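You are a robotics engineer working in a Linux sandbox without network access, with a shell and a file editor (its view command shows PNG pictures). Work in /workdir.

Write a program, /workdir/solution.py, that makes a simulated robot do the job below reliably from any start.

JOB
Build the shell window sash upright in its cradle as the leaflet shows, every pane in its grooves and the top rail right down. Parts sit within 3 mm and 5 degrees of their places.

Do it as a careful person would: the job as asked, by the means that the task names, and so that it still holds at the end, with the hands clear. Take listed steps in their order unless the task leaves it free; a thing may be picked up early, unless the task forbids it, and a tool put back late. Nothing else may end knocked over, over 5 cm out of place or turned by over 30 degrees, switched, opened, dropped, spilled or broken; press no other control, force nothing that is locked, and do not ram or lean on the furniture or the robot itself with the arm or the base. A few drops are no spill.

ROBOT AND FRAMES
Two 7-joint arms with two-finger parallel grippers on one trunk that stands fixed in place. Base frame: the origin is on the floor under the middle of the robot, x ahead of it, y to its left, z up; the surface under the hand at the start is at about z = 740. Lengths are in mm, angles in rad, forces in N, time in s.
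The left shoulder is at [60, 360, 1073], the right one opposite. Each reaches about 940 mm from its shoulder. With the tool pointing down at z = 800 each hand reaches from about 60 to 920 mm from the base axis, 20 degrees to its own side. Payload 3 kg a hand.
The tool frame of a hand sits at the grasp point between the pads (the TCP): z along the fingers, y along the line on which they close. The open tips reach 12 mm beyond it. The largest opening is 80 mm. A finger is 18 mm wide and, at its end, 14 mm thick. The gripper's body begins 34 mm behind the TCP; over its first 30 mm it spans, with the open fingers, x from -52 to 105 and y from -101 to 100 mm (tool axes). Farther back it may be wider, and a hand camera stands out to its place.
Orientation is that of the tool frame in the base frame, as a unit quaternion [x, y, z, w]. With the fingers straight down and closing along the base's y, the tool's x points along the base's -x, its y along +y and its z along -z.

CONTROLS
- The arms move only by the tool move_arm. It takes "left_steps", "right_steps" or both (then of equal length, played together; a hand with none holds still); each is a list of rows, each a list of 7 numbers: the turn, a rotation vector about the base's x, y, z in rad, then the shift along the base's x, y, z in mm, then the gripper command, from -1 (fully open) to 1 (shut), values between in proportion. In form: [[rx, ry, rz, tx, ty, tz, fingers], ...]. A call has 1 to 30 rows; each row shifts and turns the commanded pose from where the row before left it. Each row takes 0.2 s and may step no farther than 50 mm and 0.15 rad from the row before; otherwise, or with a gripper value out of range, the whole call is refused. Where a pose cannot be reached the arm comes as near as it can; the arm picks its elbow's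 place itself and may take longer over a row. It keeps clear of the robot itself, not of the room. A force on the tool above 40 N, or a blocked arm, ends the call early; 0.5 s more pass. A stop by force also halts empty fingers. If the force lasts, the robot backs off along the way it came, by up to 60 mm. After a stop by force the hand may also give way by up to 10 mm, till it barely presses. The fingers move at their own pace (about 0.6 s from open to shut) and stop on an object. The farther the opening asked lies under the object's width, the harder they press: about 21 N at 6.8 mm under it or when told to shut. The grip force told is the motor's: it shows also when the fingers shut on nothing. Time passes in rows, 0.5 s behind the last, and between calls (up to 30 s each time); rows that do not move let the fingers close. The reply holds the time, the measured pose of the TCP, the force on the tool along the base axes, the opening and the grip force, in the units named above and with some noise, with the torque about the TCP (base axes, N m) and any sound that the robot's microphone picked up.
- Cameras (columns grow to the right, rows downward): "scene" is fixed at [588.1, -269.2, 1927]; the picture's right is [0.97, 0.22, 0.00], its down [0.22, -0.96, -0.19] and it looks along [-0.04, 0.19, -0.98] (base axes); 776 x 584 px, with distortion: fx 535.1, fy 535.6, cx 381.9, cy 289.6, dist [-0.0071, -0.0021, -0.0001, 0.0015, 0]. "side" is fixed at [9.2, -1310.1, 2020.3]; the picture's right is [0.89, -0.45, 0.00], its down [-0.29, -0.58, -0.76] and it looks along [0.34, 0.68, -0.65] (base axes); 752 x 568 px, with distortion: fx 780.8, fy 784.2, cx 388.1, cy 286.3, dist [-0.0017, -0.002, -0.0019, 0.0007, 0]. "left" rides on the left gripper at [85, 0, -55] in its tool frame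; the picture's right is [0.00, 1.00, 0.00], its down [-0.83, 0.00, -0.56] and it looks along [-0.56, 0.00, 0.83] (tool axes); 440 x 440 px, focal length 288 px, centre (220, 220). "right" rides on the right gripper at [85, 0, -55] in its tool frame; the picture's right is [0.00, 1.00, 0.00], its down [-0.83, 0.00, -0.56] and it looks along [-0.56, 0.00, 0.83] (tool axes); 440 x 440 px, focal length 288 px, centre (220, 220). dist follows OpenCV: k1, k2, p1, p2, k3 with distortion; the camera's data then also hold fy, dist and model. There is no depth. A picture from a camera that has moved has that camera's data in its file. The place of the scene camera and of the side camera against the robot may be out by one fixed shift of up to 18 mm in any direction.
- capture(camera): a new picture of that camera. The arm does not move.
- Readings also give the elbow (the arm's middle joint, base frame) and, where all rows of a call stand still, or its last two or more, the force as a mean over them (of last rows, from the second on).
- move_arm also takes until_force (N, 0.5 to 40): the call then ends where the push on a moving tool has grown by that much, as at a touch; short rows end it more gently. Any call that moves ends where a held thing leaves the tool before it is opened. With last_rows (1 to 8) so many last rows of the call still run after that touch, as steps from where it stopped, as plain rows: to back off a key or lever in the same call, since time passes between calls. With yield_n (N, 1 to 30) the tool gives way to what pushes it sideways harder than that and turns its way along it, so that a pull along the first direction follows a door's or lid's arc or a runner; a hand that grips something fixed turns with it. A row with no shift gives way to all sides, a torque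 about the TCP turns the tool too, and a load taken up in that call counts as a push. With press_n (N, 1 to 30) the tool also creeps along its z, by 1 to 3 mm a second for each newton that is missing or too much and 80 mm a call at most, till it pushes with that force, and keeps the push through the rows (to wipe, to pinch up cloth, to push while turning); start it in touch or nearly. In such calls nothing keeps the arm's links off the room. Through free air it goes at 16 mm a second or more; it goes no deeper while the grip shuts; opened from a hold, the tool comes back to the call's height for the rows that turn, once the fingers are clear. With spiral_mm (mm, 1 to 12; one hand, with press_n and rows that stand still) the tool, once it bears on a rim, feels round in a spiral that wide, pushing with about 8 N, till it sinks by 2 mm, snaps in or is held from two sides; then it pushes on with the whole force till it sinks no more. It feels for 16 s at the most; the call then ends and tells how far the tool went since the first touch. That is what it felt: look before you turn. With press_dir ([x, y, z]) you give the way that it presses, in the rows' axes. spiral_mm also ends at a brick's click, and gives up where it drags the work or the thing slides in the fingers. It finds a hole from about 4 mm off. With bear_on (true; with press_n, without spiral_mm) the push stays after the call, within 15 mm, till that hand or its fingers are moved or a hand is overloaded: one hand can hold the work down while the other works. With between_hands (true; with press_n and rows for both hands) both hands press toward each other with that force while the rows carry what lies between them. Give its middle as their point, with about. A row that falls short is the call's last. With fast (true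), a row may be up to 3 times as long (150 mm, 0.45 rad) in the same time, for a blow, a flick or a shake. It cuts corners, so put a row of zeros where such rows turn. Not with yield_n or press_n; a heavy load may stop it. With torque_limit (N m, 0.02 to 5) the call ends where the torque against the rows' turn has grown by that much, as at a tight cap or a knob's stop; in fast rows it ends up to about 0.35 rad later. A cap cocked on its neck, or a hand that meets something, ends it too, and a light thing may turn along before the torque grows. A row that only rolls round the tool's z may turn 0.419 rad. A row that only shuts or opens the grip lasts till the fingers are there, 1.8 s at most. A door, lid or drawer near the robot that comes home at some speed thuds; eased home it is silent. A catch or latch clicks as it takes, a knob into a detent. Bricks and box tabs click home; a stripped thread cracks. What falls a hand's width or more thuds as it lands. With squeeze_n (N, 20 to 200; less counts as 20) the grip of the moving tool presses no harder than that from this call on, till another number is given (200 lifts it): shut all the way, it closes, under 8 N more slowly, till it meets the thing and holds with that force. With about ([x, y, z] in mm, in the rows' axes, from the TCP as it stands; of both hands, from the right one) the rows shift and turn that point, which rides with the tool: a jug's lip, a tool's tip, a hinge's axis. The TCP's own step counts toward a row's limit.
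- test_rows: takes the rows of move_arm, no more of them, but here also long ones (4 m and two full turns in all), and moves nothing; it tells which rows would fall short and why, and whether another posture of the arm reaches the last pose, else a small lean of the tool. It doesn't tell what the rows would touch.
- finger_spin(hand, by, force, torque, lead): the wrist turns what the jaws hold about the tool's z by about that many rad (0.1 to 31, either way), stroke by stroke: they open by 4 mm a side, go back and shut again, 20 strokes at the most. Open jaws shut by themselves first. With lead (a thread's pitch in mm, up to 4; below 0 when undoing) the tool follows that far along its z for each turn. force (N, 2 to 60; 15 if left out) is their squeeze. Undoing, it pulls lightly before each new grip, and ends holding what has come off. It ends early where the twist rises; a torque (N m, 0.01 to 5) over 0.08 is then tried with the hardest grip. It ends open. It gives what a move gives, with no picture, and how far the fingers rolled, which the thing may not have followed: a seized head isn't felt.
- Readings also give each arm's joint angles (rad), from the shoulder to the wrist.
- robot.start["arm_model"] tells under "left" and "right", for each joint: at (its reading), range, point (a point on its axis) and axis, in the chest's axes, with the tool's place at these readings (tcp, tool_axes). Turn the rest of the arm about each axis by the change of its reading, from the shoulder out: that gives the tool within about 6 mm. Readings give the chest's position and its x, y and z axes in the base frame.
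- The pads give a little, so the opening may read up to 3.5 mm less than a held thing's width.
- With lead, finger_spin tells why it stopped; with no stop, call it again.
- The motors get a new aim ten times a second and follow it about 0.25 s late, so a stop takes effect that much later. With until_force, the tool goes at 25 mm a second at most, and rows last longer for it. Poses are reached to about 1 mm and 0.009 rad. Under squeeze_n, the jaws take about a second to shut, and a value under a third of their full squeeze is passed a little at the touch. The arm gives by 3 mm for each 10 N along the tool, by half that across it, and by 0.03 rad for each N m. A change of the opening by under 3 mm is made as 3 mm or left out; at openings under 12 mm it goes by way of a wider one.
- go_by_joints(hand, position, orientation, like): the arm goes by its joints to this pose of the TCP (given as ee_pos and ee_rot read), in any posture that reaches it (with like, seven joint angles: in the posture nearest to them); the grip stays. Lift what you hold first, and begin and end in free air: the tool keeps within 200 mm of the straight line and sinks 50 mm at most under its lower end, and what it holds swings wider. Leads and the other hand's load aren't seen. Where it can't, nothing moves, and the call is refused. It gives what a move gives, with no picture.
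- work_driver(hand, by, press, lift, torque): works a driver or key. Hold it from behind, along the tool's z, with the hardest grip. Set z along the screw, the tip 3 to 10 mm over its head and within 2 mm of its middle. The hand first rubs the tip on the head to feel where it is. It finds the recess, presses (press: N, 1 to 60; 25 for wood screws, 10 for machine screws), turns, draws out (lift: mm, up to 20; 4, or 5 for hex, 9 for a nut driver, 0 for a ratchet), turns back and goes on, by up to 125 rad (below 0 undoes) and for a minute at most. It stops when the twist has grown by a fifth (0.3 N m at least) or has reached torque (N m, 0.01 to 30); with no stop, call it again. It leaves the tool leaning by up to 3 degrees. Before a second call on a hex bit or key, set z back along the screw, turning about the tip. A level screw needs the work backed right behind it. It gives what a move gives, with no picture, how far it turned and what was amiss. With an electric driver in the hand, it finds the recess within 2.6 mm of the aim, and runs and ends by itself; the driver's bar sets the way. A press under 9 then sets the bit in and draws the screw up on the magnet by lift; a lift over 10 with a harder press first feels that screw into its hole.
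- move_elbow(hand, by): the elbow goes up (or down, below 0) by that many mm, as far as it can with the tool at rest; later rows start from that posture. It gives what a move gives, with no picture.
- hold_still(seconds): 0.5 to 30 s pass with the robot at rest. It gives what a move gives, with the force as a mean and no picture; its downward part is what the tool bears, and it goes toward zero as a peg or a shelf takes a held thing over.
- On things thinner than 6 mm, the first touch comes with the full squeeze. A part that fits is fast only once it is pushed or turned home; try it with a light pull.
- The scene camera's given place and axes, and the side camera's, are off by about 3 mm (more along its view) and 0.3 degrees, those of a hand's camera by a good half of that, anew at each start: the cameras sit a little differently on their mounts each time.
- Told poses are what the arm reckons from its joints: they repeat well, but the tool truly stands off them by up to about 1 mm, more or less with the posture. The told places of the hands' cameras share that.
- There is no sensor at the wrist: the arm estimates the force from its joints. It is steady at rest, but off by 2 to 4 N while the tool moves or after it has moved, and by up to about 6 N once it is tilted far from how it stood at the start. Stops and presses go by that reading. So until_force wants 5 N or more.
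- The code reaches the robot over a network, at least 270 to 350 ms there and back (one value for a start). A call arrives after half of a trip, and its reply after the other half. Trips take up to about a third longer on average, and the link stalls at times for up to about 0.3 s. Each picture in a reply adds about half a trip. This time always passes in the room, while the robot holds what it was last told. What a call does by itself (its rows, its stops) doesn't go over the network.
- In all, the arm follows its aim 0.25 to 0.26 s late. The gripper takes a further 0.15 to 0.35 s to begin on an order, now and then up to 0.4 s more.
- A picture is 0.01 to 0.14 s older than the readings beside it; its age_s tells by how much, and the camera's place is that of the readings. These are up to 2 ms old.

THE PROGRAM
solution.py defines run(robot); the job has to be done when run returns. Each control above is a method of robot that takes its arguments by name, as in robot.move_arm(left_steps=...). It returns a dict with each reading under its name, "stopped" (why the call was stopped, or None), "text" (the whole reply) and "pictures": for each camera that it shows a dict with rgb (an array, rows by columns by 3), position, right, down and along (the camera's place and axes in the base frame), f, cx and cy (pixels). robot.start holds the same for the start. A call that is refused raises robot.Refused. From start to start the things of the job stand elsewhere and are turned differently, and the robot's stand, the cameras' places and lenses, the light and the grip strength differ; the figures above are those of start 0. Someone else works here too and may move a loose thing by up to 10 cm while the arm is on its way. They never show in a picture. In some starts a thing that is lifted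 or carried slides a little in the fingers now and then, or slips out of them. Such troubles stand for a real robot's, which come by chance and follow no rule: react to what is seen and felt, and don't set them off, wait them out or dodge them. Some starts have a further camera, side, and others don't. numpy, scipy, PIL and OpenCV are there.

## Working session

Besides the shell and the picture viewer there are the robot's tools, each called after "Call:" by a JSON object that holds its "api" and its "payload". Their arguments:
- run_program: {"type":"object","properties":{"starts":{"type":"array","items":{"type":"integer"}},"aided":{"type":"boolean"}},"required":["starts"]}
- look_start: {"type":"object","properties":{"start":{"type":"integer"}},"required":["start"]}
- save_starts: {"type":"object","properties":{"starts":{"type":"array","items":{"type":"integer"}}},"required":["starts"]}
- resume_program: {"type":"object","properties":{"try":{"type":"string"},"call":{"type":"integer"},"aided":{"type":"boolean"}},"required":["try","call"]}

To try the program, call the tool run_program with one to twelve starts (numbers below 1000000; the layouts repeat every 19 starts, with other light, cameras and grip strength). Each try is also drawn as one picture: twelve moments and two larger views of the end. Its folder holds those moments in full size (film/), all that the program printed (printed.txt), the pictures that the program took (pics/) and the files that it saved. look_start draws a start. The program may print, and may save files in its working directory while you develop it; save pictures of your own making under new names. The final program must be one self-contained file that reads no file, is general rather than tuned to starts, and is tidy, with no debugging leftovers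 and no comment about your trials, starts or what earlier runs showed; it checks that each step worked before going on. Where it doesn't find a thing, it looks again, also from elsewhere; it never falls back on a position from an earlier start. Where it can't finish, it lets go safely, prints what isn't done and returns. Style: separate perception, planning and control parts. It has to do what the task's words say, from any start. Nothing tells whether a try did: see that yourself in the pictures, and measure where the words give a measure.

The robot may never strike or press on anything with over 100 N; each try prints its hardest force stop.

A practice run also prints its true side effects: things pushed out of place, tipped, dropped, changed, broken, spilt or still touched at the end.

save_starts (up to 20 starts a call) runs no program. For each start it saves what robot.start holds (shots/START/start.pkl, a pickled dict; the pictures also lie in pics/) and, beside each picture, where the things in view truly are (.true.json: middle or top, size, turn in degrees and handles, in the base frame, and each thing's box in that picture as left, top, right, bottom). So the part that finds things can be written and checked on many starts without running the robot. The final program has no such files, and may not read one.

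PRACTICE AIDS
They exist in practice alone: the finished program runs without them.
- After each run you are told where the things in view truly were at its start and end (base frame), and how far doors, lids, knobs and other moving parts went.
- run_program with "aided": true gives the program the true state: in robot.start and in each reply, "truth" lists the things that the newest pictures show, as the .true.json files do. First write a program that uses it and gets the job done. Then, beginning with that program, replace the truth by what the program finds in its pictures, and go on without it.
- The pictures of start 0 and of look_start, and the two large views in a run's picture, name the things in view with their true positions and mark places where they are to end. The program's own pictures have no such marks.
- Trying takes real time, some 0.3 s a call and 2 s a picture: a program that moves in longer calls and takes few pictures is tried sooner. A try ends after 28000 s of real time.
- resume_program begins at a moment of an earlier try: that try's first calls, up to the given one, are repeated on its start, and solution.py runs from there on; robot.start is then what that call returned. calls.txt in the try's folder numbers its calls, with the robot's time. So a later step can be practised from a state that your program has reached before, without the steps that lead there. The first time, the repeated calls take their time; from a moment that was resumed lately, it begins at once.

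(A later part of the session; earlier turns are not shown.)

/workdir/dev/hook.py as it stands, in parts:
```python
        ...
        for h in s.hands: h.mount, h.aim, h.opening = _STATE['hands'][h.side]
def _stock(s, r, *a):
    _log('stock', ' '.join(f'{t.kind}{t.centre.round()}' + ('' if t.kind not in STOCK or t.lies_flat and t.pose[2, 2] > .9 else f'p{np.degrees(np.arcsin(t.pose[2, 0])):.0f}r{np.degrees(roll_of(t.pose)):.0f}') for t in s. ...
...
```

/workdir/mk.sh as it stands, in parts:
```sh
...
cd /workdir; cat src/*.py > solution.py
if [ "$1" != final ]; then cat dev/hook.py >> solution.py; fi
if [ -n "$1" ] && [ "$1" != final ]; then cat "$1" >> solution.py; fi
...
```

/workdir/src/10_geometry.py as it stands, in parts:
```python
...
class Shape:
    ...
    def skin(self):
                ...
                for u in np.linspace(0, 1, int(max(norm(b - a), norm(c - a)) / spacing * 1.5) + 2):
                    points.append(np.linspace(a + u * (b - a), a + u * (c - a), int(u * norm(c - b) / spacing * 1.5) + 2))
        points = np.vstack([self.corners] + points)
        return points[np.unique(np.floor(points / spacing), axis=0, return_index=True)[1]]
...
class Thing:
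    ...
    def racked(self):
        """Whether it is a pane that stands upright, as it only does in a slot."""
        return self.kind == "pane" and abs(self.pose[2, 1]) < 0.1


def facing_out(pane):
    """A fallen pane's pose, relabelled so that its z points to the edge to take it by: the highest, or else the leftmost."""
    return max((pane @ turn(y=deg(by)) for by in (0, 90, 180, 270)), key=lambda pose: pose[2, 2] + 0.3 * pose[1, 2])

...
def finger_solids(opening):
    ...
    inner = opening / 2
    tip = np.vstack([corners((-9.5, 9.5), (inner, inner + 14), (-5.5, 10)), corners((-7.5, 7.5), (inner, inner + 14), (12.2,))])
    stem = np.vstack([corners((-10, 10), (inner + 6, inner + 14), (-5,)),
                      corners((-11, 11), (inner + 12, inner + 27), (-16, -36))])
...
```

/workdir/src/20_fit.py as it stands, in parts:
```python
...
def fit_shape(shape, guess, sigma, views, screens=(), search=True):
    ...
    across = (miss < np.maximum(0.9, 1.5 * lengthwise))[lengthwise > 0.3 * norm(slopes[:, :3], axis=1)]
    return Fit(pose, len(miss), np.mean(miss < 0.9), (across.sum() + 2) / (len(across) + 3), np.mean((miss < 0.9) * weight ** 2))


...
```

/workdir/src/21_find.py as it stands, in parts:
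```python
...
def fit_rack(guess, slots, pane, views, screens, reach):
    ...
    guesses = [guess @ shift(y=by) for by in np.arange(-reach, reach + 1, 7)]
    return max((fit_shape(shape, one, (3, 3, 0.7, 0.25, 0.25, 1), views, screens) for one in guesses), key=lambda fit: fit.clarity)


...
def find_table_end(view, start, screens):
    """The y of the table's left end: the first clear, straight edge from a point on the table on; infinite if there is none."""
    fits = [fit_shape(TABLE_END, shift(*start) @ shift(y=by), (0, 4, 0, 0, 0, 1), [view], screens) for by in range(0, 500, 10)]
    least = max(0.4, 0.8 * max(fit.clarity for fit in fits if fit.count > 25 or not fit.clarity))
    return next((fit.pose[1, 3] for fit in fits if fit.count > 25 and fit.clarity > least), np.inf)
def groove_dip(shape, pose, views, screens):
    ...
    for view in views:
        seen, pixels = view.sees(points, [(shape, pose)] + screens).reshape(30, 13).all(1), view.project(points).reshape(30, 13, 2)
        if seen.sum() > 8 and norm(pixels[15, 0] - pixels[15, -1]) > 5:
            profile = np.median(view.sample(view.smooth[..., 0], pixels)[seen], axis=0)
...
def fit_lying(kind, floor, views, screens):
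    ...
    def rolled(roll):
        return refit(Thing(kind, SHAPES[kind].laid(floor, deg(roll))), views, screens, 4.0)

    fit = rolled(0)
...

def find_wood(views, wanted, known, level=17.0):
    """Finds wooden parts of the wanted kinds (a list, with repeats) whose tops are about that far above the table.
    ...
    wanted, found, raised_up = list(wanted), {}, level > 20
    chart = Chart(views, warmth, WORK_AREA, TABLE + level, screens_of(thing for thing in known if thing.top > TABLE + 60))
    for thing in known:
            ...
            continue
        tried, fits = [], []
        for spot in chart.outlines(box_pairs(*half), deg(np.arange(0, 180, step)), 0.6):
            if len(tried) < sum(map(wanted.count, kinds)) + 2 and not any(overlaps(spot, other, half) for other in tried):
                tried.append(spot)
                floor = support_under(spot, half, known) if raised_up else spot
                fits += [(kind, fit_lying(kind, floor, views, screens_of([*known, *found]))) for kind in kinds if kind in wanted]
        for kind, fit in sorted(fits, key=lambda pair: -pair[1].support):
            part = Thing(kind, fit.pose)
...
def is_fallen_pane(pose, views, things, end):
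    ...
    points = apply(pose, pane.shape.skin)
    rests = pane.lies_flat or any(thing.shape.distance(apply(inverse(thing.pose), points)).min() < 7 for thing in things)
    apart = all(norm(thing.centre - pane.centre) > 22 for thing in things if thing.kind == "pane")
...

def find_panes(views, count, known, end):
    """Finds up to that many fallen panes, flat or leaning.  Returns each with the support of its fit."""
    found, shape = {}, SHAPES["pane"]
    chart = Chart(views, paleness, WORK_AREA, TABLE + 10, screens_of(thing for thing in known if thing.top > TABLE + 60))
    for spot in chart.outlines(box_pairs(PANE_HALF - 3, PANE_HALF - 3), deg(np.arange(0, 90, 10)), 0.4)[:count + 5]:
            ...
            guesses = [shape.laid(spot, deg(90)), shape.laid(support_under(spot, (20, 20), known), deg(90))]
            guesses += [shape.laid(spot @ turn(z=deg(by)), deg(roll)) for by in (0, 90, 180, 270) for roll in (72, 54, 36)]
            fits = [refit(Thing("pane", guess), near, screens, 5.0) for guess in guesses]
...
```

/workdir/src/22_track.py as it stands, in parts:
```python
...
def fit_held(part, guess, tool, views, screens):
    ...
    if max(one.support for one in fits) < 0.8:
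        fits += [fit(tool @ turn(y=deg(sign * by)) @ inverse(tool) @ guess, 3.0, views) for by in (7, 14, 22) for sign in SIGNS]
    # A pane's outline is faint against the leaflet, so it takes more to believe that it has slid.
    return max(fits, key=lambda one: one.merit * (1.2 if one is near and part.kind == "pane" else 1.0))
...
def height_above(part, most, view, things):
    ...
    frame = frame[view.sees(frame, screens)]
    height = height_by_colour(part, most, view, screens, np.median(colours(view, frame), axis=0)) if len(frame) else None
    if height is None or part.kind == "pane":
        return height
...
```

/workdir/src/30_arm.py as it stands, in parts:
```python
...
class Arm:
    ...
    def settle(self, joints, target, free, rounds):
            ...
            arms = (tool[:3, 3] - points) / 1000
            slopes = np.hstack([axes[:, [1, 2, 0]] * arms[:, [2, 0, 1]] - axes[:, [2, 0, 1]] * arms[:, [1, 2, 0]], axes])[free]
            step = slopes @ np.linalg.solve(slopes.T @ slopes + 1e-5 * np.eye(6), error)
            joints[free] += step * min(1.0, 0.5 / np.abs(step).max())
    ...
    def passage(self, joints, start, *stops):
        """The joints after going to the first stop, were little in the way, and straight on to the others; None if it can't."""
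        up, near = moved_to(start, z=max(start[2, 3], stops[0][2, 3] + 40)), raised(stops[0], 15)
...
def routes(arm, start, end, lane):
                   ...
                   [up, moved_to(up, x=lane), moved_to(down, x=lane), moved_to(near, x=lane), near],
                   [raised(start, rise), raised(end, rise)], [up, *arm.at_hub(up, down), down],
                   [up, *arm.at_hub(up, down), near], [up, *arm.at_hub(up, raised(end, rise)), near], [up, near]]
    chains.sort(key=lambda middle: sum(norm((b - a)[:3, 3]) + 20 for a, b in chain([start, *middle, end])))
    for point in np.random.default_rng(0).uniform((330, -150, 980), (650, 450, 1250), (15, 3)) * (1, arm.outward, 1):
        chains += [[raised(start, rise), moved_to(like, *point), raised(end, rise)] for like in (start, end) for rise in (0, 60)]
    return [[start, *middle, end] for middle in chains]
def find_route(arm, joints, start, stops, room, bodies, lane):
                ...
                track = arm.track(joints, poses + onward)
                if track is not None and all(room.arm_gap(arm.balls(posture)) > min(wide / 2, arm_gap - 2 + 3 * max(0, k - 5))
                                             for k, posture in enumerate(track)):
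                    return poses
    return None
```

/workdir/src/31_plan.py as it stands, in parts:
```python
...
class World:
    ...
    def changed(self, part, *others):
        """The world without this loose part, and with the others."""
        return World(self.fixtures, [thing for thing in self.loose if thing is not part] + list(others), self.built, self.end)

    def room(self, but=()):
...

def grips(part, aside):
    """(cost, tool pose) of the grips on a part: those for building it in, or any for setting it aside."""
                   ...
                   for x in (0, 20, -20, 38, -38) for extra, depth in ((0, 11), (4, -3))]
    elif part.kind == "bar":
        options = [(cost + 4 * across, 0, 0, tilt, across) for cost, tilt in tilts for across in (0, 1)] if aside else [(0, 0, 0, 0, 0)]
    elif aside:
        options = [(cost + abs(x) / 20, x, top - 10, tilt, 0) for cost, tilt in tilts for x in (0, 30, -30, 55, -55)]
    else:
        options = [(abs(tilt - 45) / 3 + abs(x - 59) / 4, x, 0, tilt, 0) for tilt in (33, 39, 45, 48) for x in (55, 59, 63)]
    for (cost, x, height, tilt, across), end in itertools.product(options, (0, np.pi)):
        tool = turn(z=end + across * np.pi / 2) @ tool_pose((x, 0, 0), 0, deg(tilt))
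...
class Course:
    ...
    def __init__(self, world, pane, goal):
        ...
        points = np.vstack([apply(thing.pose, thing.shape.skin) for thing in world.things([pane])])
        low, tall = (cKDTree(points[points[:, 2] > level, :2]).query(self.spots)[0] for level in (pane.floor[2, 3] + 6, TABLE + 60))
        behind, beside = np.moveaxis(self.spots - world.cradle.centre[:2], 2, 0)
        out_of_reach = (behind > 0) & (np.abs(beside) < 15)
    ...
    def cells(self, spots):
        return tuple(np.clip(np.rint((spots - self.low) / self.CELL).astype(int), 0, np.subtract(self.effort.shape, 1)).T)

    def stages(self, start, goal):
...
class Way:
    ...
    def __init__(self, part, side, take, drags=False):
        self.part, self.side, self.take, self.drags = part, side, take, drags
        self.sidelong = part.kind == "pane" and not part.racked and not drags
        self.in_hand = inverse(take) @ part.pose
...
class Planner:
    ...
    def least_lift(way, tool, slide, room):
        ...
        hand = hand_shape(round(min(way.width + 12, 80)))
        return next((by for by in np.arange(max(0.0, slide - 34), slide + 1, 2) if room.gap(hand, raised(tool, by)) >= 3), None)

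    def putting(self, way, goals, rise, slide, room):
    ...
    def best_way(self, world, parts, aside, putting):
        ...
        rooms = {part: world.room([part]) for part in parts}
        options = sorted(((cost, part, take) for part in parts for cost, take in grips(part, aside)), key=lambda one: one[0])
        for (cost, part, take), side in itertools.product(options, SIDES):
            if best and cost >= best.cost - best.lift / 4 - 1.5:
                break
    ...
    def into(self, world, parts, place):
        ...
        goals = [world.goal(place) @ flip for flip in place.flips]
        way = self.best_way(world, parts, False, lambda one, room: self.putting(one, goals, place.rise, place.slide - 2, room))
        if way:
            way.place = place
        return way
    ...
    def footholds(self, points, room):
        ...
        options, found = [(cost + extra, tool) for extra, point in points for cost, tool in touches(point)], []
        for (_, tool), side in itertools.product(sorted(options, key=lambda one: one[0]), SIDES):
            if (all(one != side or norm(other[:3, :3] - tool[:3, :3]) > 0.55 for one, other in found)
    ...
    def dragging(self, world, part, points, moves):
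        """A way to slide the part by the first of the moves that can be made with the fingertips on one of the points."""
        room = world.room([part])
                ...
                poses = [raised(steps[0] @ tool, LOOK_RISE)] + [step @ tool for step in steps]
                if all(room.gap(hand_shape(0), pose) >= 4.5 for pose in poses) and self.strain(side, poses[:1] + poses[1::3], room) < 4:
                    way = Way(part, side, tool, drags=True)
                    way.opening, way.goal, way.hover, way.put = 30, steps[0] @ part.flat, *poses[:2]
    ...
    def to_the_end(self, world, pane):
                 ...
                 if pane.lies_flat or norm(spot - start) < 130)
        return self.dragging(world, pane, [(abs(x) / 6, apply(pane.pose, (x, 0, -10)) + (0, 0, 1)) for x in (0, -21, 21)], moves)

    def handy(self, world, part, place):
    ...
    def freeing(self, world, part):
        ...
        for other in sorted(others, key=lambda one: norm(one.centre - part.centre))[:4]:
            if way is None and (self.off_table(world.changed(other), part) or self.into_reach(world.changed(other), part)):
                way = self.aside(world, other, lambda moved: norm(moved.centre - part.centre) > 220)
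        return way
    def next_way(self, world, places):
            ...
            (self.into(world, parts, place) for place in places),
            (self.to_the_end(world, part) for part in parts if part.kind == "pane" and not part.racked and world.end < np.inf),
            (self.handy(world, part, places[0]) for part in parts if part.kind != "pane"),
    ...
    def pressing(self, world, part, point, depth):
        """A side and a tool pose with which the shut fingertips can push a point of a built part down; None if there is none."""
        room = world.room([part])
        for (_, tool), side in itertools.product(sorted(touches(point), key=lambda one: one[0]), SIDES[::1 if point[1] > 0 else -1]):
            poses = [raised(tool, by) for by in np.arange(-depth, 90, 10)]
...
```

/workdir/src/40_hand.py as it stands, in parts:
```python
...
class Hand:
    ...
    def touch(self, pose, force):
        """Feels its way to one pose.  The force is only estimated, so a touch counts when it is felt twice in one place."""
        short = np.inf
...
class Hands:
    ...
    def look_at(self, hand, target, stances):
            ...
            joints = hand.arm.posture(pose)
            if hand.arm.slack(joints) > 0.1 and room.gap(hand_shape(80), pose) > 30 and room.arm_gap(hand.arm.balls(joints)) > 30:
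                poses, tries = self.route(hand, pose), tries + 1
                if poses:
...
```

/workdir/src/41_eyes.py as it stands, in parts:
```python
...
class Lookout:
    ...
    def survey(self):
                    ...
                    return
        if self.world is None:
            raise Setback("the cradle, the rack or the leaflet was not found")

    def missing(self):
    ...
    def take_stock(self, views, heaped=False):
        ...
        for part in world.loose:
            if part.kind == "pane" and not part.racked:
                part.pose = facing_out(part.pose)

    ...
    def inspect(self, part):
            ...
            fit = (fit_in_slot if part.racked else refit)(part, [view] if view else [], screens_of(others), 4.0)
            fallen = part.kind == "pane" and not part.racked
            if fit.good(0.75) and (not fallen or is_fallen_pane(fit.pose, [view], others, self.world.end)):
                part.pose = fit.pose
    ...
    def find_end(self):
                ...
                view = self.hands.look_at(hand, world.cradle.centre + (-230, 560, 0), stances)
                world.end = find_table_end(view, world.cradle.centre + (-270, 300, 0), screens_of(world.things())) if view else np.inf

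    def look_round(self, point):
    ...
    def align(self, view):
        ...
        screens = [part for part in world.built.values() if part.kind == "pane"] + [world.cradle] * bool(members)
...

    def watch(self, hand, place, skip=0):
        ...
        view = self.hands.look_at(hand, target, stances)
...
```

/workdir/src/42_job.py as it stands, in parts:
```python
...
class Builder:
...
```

```bash
cd /workdir; rm -rf src_v3; cp -r src src_v3; cd dev; cat > e.py <<'E'
from sub import *
G,F,N,T,A,P,H,Y,J=('src/'+n+'.py' for n in '10_geometry 20_fit 21_find 22_track 30_arm 31_plan 40_hand 41_eyes 42_job'.split())
sub(G,'''                    points.append(np.linspace(a + u * (b - a), a + u * (c - a), int(u * norm(c - b) / spacing * 1.5) + 2))
''','''                    count = int(u * norm(c - b) / spacing * 1.5) + 2
                    points.append(np.linspace(a + u * (b - a), a + u * (c - a), count))
''')
sub(G,'''"""A fallen pane's pose, relabelled so that its z points to the edge to take it by: the highest, or else the leftmost."""''','''"""A fallen pane's pose with its z toward the edge to take it by: the highest, or else the leftmost."""''')
sub(G,'''(-5.5, 10)), corners((-7.5''','''(-5.5, 10)),
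                     corners((-7.5''')
sub(F,'''    return Fit(pose, len(miss), np.mean(miss < 0.9), (across.sum() + 2) / (len(across) + 3), np.mean((miss < 0.9) * weight ** 2))
''','''    on_edge = miss < 0.9
    return Fit(pose, len(miss), on_edge.mean(), (across.sum() + 2) / (len(across) + 3), np.mean(on_edge * weight ** 2))
''')
sub(N,'''    return max((fit_shape(shape, one, (3, 3, 0.7, 0.25, 0.25, 1), views, screens) for one in guesses), key=lambda fit: fit.clarity)
''','''    fits = [fit_shape(shape, one, (3, 3, 0.7, 0.25, 0.25, 1), views, screens) for one in guesses]
    return max(fits, key=lambda fit: fit.clarity)
''')
sub(N,'''"""The y of the table's left end: the first clear, straight edge from a point on the table on; infinite if there is none."""''','''"""The y of the table's left end: the first clear, straight edge left of a point; infinite if there is none."""''')
sub(N,'''    fits = [fit_shape(TABLE_END, shift(*start) @ shift(y=by), (0, 4, 0, 0, 0, 1), [view], screens) for by in range(0, 500, 10)]
''','''    guesses = [shift(*start) @ shift(y=by) for by in range(0, 500, 10)]
    fits = [fit_shape(TABLE_END, guess, (0, 4, 0, 0, 0, 1), [view], screens) for guess in guesses]
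''')
sub(N,'''        seen, pixels = view.sees(points, [(shape, pose)] + screens).reshape(30, 13).all(1), view.project(points).reshape(30, 13, 2)
''','''        seen = view.sees(points, [(shape, pose)] + screens).reshape(30, 13).all(1)
        pixels = view.project(points).reshape(30, 13, 2)
''')
sub(N,'''def find_wood(''','''def tall_screens(things):
    return screens_of(thing for thing in things if thing.top > TABLE + 60)


def find_wood(''')
sub(N,'''TABLE + level, screens_of(thing for thing in known if thing.top > TABLE + 60))''','''TABLE + level, tall_screens(known))''')
sub(N,'''TABLE + 10, screens_of(thing for thing in known if thing.top > TABLE + 60))''','''TABLE + 10, tall_screens(known))''')
sub(N,'''        tried, fits = [], []
''','''        tried, fits, most = [], [], sum(map(wanted.count, kinds)) + 2
''')
sub(N,'''if len(tried) < sum(map(wanted.count, kinds)) + 2 and''','''if len(tried) < most and''')
sub(N,'''                fits += [(kind, fit_lying(kind, floor, views, screens_of([*known, *found]))) for kind in kinds if kind in wanted]
''','''                screens = screens_of([*known, *found])
                fits += [(kind, fit_lying(kind, floor, views, screens)) for kind in kinds if kind in wanted]
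''')
between(N,'''    rests = pane.lies_flat or''','''def find_panes''','''    gap = min(thing.shape.distance(apply(inverse(thing.pose), points)).min() for thing in things)
    rests = (pane.lies_flat or gap < 7) and points[:, 2].min() > TABLE - 6
    apart = all(norm(thing.centre - pane.centre) > 22 for thing in things if thing.kind == "pane")
    return rests and apart and any(outshines(pose, view, screens_of(things), end) > 0.8 for view in views)


''')
sub(N,'''deg(roll)) for by in (0, 90, 180, 270) for roll in (72, 54, 36)]''','''deg(roll))
                        for by in (0, 90, 180, 270) for roll in (72, 54, 36)]''')
sub(T,'''        fits += [fit(tool @ turn(y=deg(sign * by)) @ inverse(tool) @ guess, 3.0, views) for by in (7, 14, 22) for sign in SIGNS]
''','''        fits += [fit(tool @ turn(y=by) @ inverse(tool) @ guess, 3.0, views) for by in deg([-7, 7, -14, 14, -22, 22])]
''')
sub(T,'''    height = height_by_colour(part, most, view, screens, np.median(colours(view, frame), axis=0)) if len(frame) else None
''','''    if not len(frame):
        return None
    height = height_by_colour(part, most, view, screens, np.median(colours(view, frame), axis=0))
''')
sub(A,'''            slopes = np.hstack([axes[:, [1, 2, 0]] * arms[:, [2, 0, 1]] - axes[:, [2, 0, 1]] * arms[:, [1, 2, 0]], axes])[free]
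''','''            sweeps = axes[:, [1, 2, 0]] * arms[:, [2, 0, 1]] - axes[:, [2, 0, 1]] * arms[:, [1, 2, 0]]
            slopes = np.hstack([sweeps, axes])[free]
''')
sub(A,'''"""The joints after going to the first stop, were little in the way, and straight on to the others; None if it can't."""''','''"""The joints after going through free air to the first stop and straight on to the others, or None."""''')
sub(A,'''raised(end, rise)] for like in (start, end) for rise in (0, 60)]''','''raised(end, rise)]
                   for like in (start, end) for rise in (0, 60)]''')
sub(A,'''                if track is not None and all(room.arm_gap(arm.balls(posture)) > min(wide / 2, arm_gap - 2 + 3 * max(0, k - 5))
                                             for k, posture in enumerate(track)):
''','''                least = (min(wide / 2, arm_gap - 2 + 3 * max(0, k - 5)) for k in itertools.count())
                if track is not None and all(room.arm_gap(arm.balls(posture)) > next(least) for posture in track):
''')
sub(P,'''        return World(self.fixtures, [thing for thing in self.loose if thing is not part] + list(others), self.built, self.end)
''','''        rest = [thing for thing in self.loose if thing is not part]
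        return World(self.fixtures, rest + list(others), self.built, self.end)
''')
sub(P,'''    elif part.kind == "bar":
        options = [(cost + 4 * across, 0, 0, tilt, across) for cost, tilt in tilts for across in (0, 1)] if aside else [(0, 0, 0, 0, 0)]
''','''    elif part.kind == "bar" and aside:
        options = [(cost + 4 * across, 0, 0, tilt, across) for cost, tilt in tilts for across in (0, 1)]
    elif part.kind == "bar":
        options = [(0, 0, 0, 0, 0)]
''')
sub(P,'''x, 0, tilt, 0) for tilt in (33, 39, 45, 48) for x in (55, 59, 63)]''','''x, 0, tilt, 0)
                   for tilt in (33, 39, 45, 48) for x in (55, 59, 63)]''')
sub(P,'''.query(self.spots)[0] for level in''','''.query(self.spots)[0]
                     for level in''')
sub(P,'''        return tuple(np.clip(np.rint((spots - self.low) / self.CELL).astype(int), 0, np.subtract(self.effort.shape, 1)).T)
''','''        cells = np.rint((spots - self.low) / self.CELL).astype(int)
        return tuple(np.clip(cells, 0, np.subtract(self.effort.shape, 1)).T)
''')
sub(P,'''        return next((by for by in np.arange(max(0.0, slide - 34), slide + 1, 2) if room.gap(hand, raised(tool, by)) >= 3), None)
''','''        lifts = np.arange(max(0.0, slide - 34), slide + 1, 2)
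        return next((by for by in lifts if room.gap(hand, raised(tool, by)) >= 3), None)
''')
sub(P,'''        options = sorted(((cost, part, take) for part in parts for cost, take in grips(part, aside)), key=lambda one: one[0])
        for (cost, part, take), side in itertools.product(options, SIDES):
''','''        options = [(cost, part, take) for part in parts for cost, take in grips(part, aside)]
        for (cost, part, take), side in itertools.product(cheapest_first(options), SIDES):
''')
sub(P,'''itertools.product(sorted(options, key=lambda one: one[0]), SIDES)''','''itertools.product(cheapest_first(options), SIDES)''')
sub(P,'''itertools.product(sorted(touches(point), key=lambda one: one[0]), SIDES[::1 if point[1] > 0 else -1]):''','''itertools.product(cheapest_first(touches(point)), SIDES[::1 if point[1] > 0 else -1]):''')
sub(P,'''def grips(part, aside):''','''def cheapest_first(options):
    return sorted(options, key=lambda option: option[0])


def grips(part, aside):''')
sub(P,'''        way = self.best_way(world, parts, False, lambda one, room: self.putting(one, goals, place.rise, place.slide - 2, room))
''','''        way = self.best_way(world, parts, False,
                            lambda one, room: self.putting(one, goals, place.rise, place.slide - 2, room))
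''')
sub(P,'''"""A way to slide the part by the first of the moves that can be made with the fingertips on one of the points."""''','''"""A way to slide the part by the first of the moves that fingertips on one of the points can make."""''')
sub(P,'''                if all(room.gap(hand_shape(0), pose) >= 4.5 for pose in poses) and self.strain(side, poses[:1] + poses[1::3], room) < 4:
''','''                clear = all(room.gap(hand_shape(0), pose) >= 4.5 for pose in poses)
                if clear and self.strain(side, poses[:1] + poses[1::3], room) < 4:
''')
sub(P,'''        return self.dragging(world, pane, [(abs(x) / 6, apply(pane.pose, (x, 0, -10)) + (0, 0, 1)) for x in (0, -21, 21)], moves)
''','''        points = [(abs(x) / 6, apply(pane.pose, (x, 0, -10)) + (0, 0, 1)) for x in (0, -21, 21)]
        return self.dragging(world, pane, points, moves)
''')
sub(P,'''            if way is None and (self.off_table(world.changed(other), part) or self.into_reach(world.changed(other), part)):
''','''            without = world.changed(other)
            if way is None and (self.off_table(without, part) or self.into_reach(without, part)):
''')
sub(P,'''for part in parts if part.kind == "pane" and not part.racked and world.end < np.inf),''','''for part in parts if part.fallen and world.end < np.inf),''')
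sub(P,'''self.sidelong = part.kind == "pane" and not part.racked and not drags''','''self.sidelong = part.fallen and not drags''')
sub(G,'''        return self.kind == "pane" and abs(self.pose[2, 1]) < 0.1
''','''        return self.kind == "pane" and abs(self.pose[2, 1]) < 0.1

    @property
    def fallen(self):
        return self.kind == "pane" and not self.racked
''')
sub(Y,'''            if part.kind == "pane" and not part.racked:
''','''            if part.fallen:
''')
sub(Y,'''            fallen = part.kind == "pane" and not part.racked
            if fit.good(0.75) and (not fallen or''','''            if fit.good(0.75) and (not part.fallen or''')
sub(P,'''"""A side and a tool pose with which the shut fingertips can push a point of a built part down; None if there is none."""''','''"""A side and a tool pose with which the shut fingertips can push a point of a built part down, or None."""''')
sub(H,'''"""Feels its way to one pose.  The force is only estimated, so a touch counts when it is felt twice in one place."""''','''"""Feels its way to a pose.  The force is an estimate, so a touch counts when felt twice in one place."""''')
sub(H,'''            if hand.arm.slack(joints) > 0.1 and room.gap(hand_shape(80), pose) > 30 and room.arm_gap(hand.arm.balls(joints)) > 30:
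''','''            within_reach = hand.arm.slack(joints) > 0.1
            if within_reach and min(room.gap(hand_shape(80), pose), room.arm_gap(hand.arm.balls(joints))) > 30:
''')
sub(Y,'''                world.end = find_table_end(view, world.cradle.centre + (-270, 300, 0), screens_of(world.things())) if view else np.inf
''','''                if view:
                    world.end = find_table_end(view, world.cradle.centre + (-270, 300, 0), screens_of(world.things()))
''')
sub(Y,'''        screens = screens_of(screens) + [(hand.part.shape, hand.pose @ hand.in_hand) for hand in self.hands if hand.part]
        return align_view(view, Shape.joined(members or [(world.cradle.shape, np.eye(4))]), world.cradle.pose, screens)
''','''        held = [(hand.part.shape, hand.pose @ hand.in_hand) for hand in self.hands if hand.part]
        sash = Shape.joined(members or [(world.cradle.shape, np.eye(4))])
        return align_view(view, sash, world.cradle.pose, screens_of(screens) + held)
''')
sub(Y,'''slope) for distance, yaw, slope in FROM_THE_FRONT if yaw >= skip]''','''slope)
                   for distance, yaw, slope in FROM_THE_FRONT if yaw >= skip]''')
sub(J,'''        for pose in itertools.chain([part.pose] * (part.kind != "pane"), itertools.islice(self.planner.free_spots(world, part), 60)):
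''','''        spots = itertools.islice(self.planner.free_spots(world, part), 60)
        for pose in itertools.chain([] if part.kind == "pane" else [part.pose], spots):
''')
sub(J,'''        if self.world is None:
            self.lookout.survey()
''','''        self.lookout.survey()
''')
sub('dev/hook.py','''def _stock(s, r, *a):''','''_survey = Lookout.survey
Lookout.survey = lambda s: None if _STATE else _survey(s)
def _stock(s, r, *a):''')
E
python e.py; cd ..; awk 'length>120{print FILENAME":"FNR": "length}' src/*.py; ./mk.sh; cat dev/p1.py | head -20
```

```text
2364 solution.py
from sv import *
import time
S=load_src(); globals().update(S)
np.set_printoptions(precision=0,suppress=True,linewidth=200)
def load_world(s):
    fx,W=pickle.load(open(f'/workdir/dev/world_{s}.pkl','rb')); fx={k:Thing(k,spot_of(v)) for k,v in fx.items()}
    fx['margin']=Thing('margin',fx['cradle'].pose)
    loose=[Thing(k,shift(*c)@turn(z=deg(y))) for k,c,y in truth(s) if k in('rail','stile','mullion')]
    loose+=[Thing(k,raised(spot_of(p),7)) for k,p in W if k=='bar']
    if s==5: loose.append(Thing('bar',shift(745,-187,747)@turn(z=deg(17))))
    loose+=[Thing('pane',fx['rack'].pose@r) for r in RACK_SLOTS]
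    return World(fx,loose)
def desc(w):
    t=np.degrees(np.arccos(min(1,-w.take[2,2])))
    return f"{(w.place.name.replace(' ','')[0]+w.place.name[-1]) if w.place else ('DRAG' if w.drags else '>')+w.part.kind+str(w.goal[:2,3])}:{w.side[0]}{t:.0f}c{w.cost-w.lift/4:.0f}"+(f'^{w.lift:.0f}' if w.lift else '')
def dry(s,world=None,brief=False):
    st=pickle.load(open(f'/workdir/shots/{s}/start.pkl','rb')); arms={h:Arm(st,h) for h in SIDES}; P=Planner(arms); world=world or load_world(s); steps=leaflet_steps(); out=[]; t=time.time(); slow=0
    def do(w):
        arm=arms[w.side]; park=arm.rest; look=raised(w.take,LOOK_RISE)
        r1=find_route(arm,arm.posture(park),park,[look,w.take],world.room(),[(hand_shape(w.opening),np.eye(4))],world.lane)
```

```bash
cd /workdir; ls; ls dev | head -80; wc -l src/*.py; cat mk.sh
```

```text
__pycache__
dev
mk.sh
pics
runs
shots
solution.py
src
src_v1
src_v2
src_v3
start0
v
a.txt
a1.py
b.txt
ba.py
base.py
c1.py
c2.py
caps.py
ch.py
col.py
col2.py
collect.py
draw.py
drops.sh
e.py
ev.py
f1.py
f2.py
fing.npy
h1.py
h2.py
h3.py
h4.py
h5.py
hook.py
ik1.py
k1.py
k2.py
k3.py
leaf.py
lg.sh
meas.py
mont.py
mount0_right.npy
o0.txt
o1.py
o1.txt
p1.py
p2.py
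p3.py
p4.py
p5.py
p6.py
p7.py
p8.py
pv.py
q.py
q2.py
q3.py
q4.py
q5.py
q6.py
q7.py
q8.py
r1.py
r2.py
r3.py
r4.py
r5.py
replay.py
resume.py
s1.py
sub.py
surveys.py
sv.py
t1.py
t10.py
t11.py
t2.py
t3.py
t9.py
util.py
world_0.pkl
world_1.pkl
world_10.pkl
world_11.pkl
world_12.pkl
world_13.pkl
world_14.pkl
world_15.pkl
    20 src/00_head.py
   339 src/10_geometry.py
   218 src/20_fit.py
   278 src/21_find.py
    96 src/22_track.py
   224 src/30_arm.py
   456 src/31_plan.py
   201 src/40_hand.py
   202 src/41_eyes.py
   243 src/42_job.py
  2277 total
#!/bin/bash
cd /workdir; cat src/*.py > solution.py
if [ "$1" != final ]; then cat dev/hook.py >> solution.py; fi
if [ -n "$1" ] && [ "$1" != final ]; then cat "$1" >> solution.py; fi
python -m py_compile solution.py && wc -l solution.py
```

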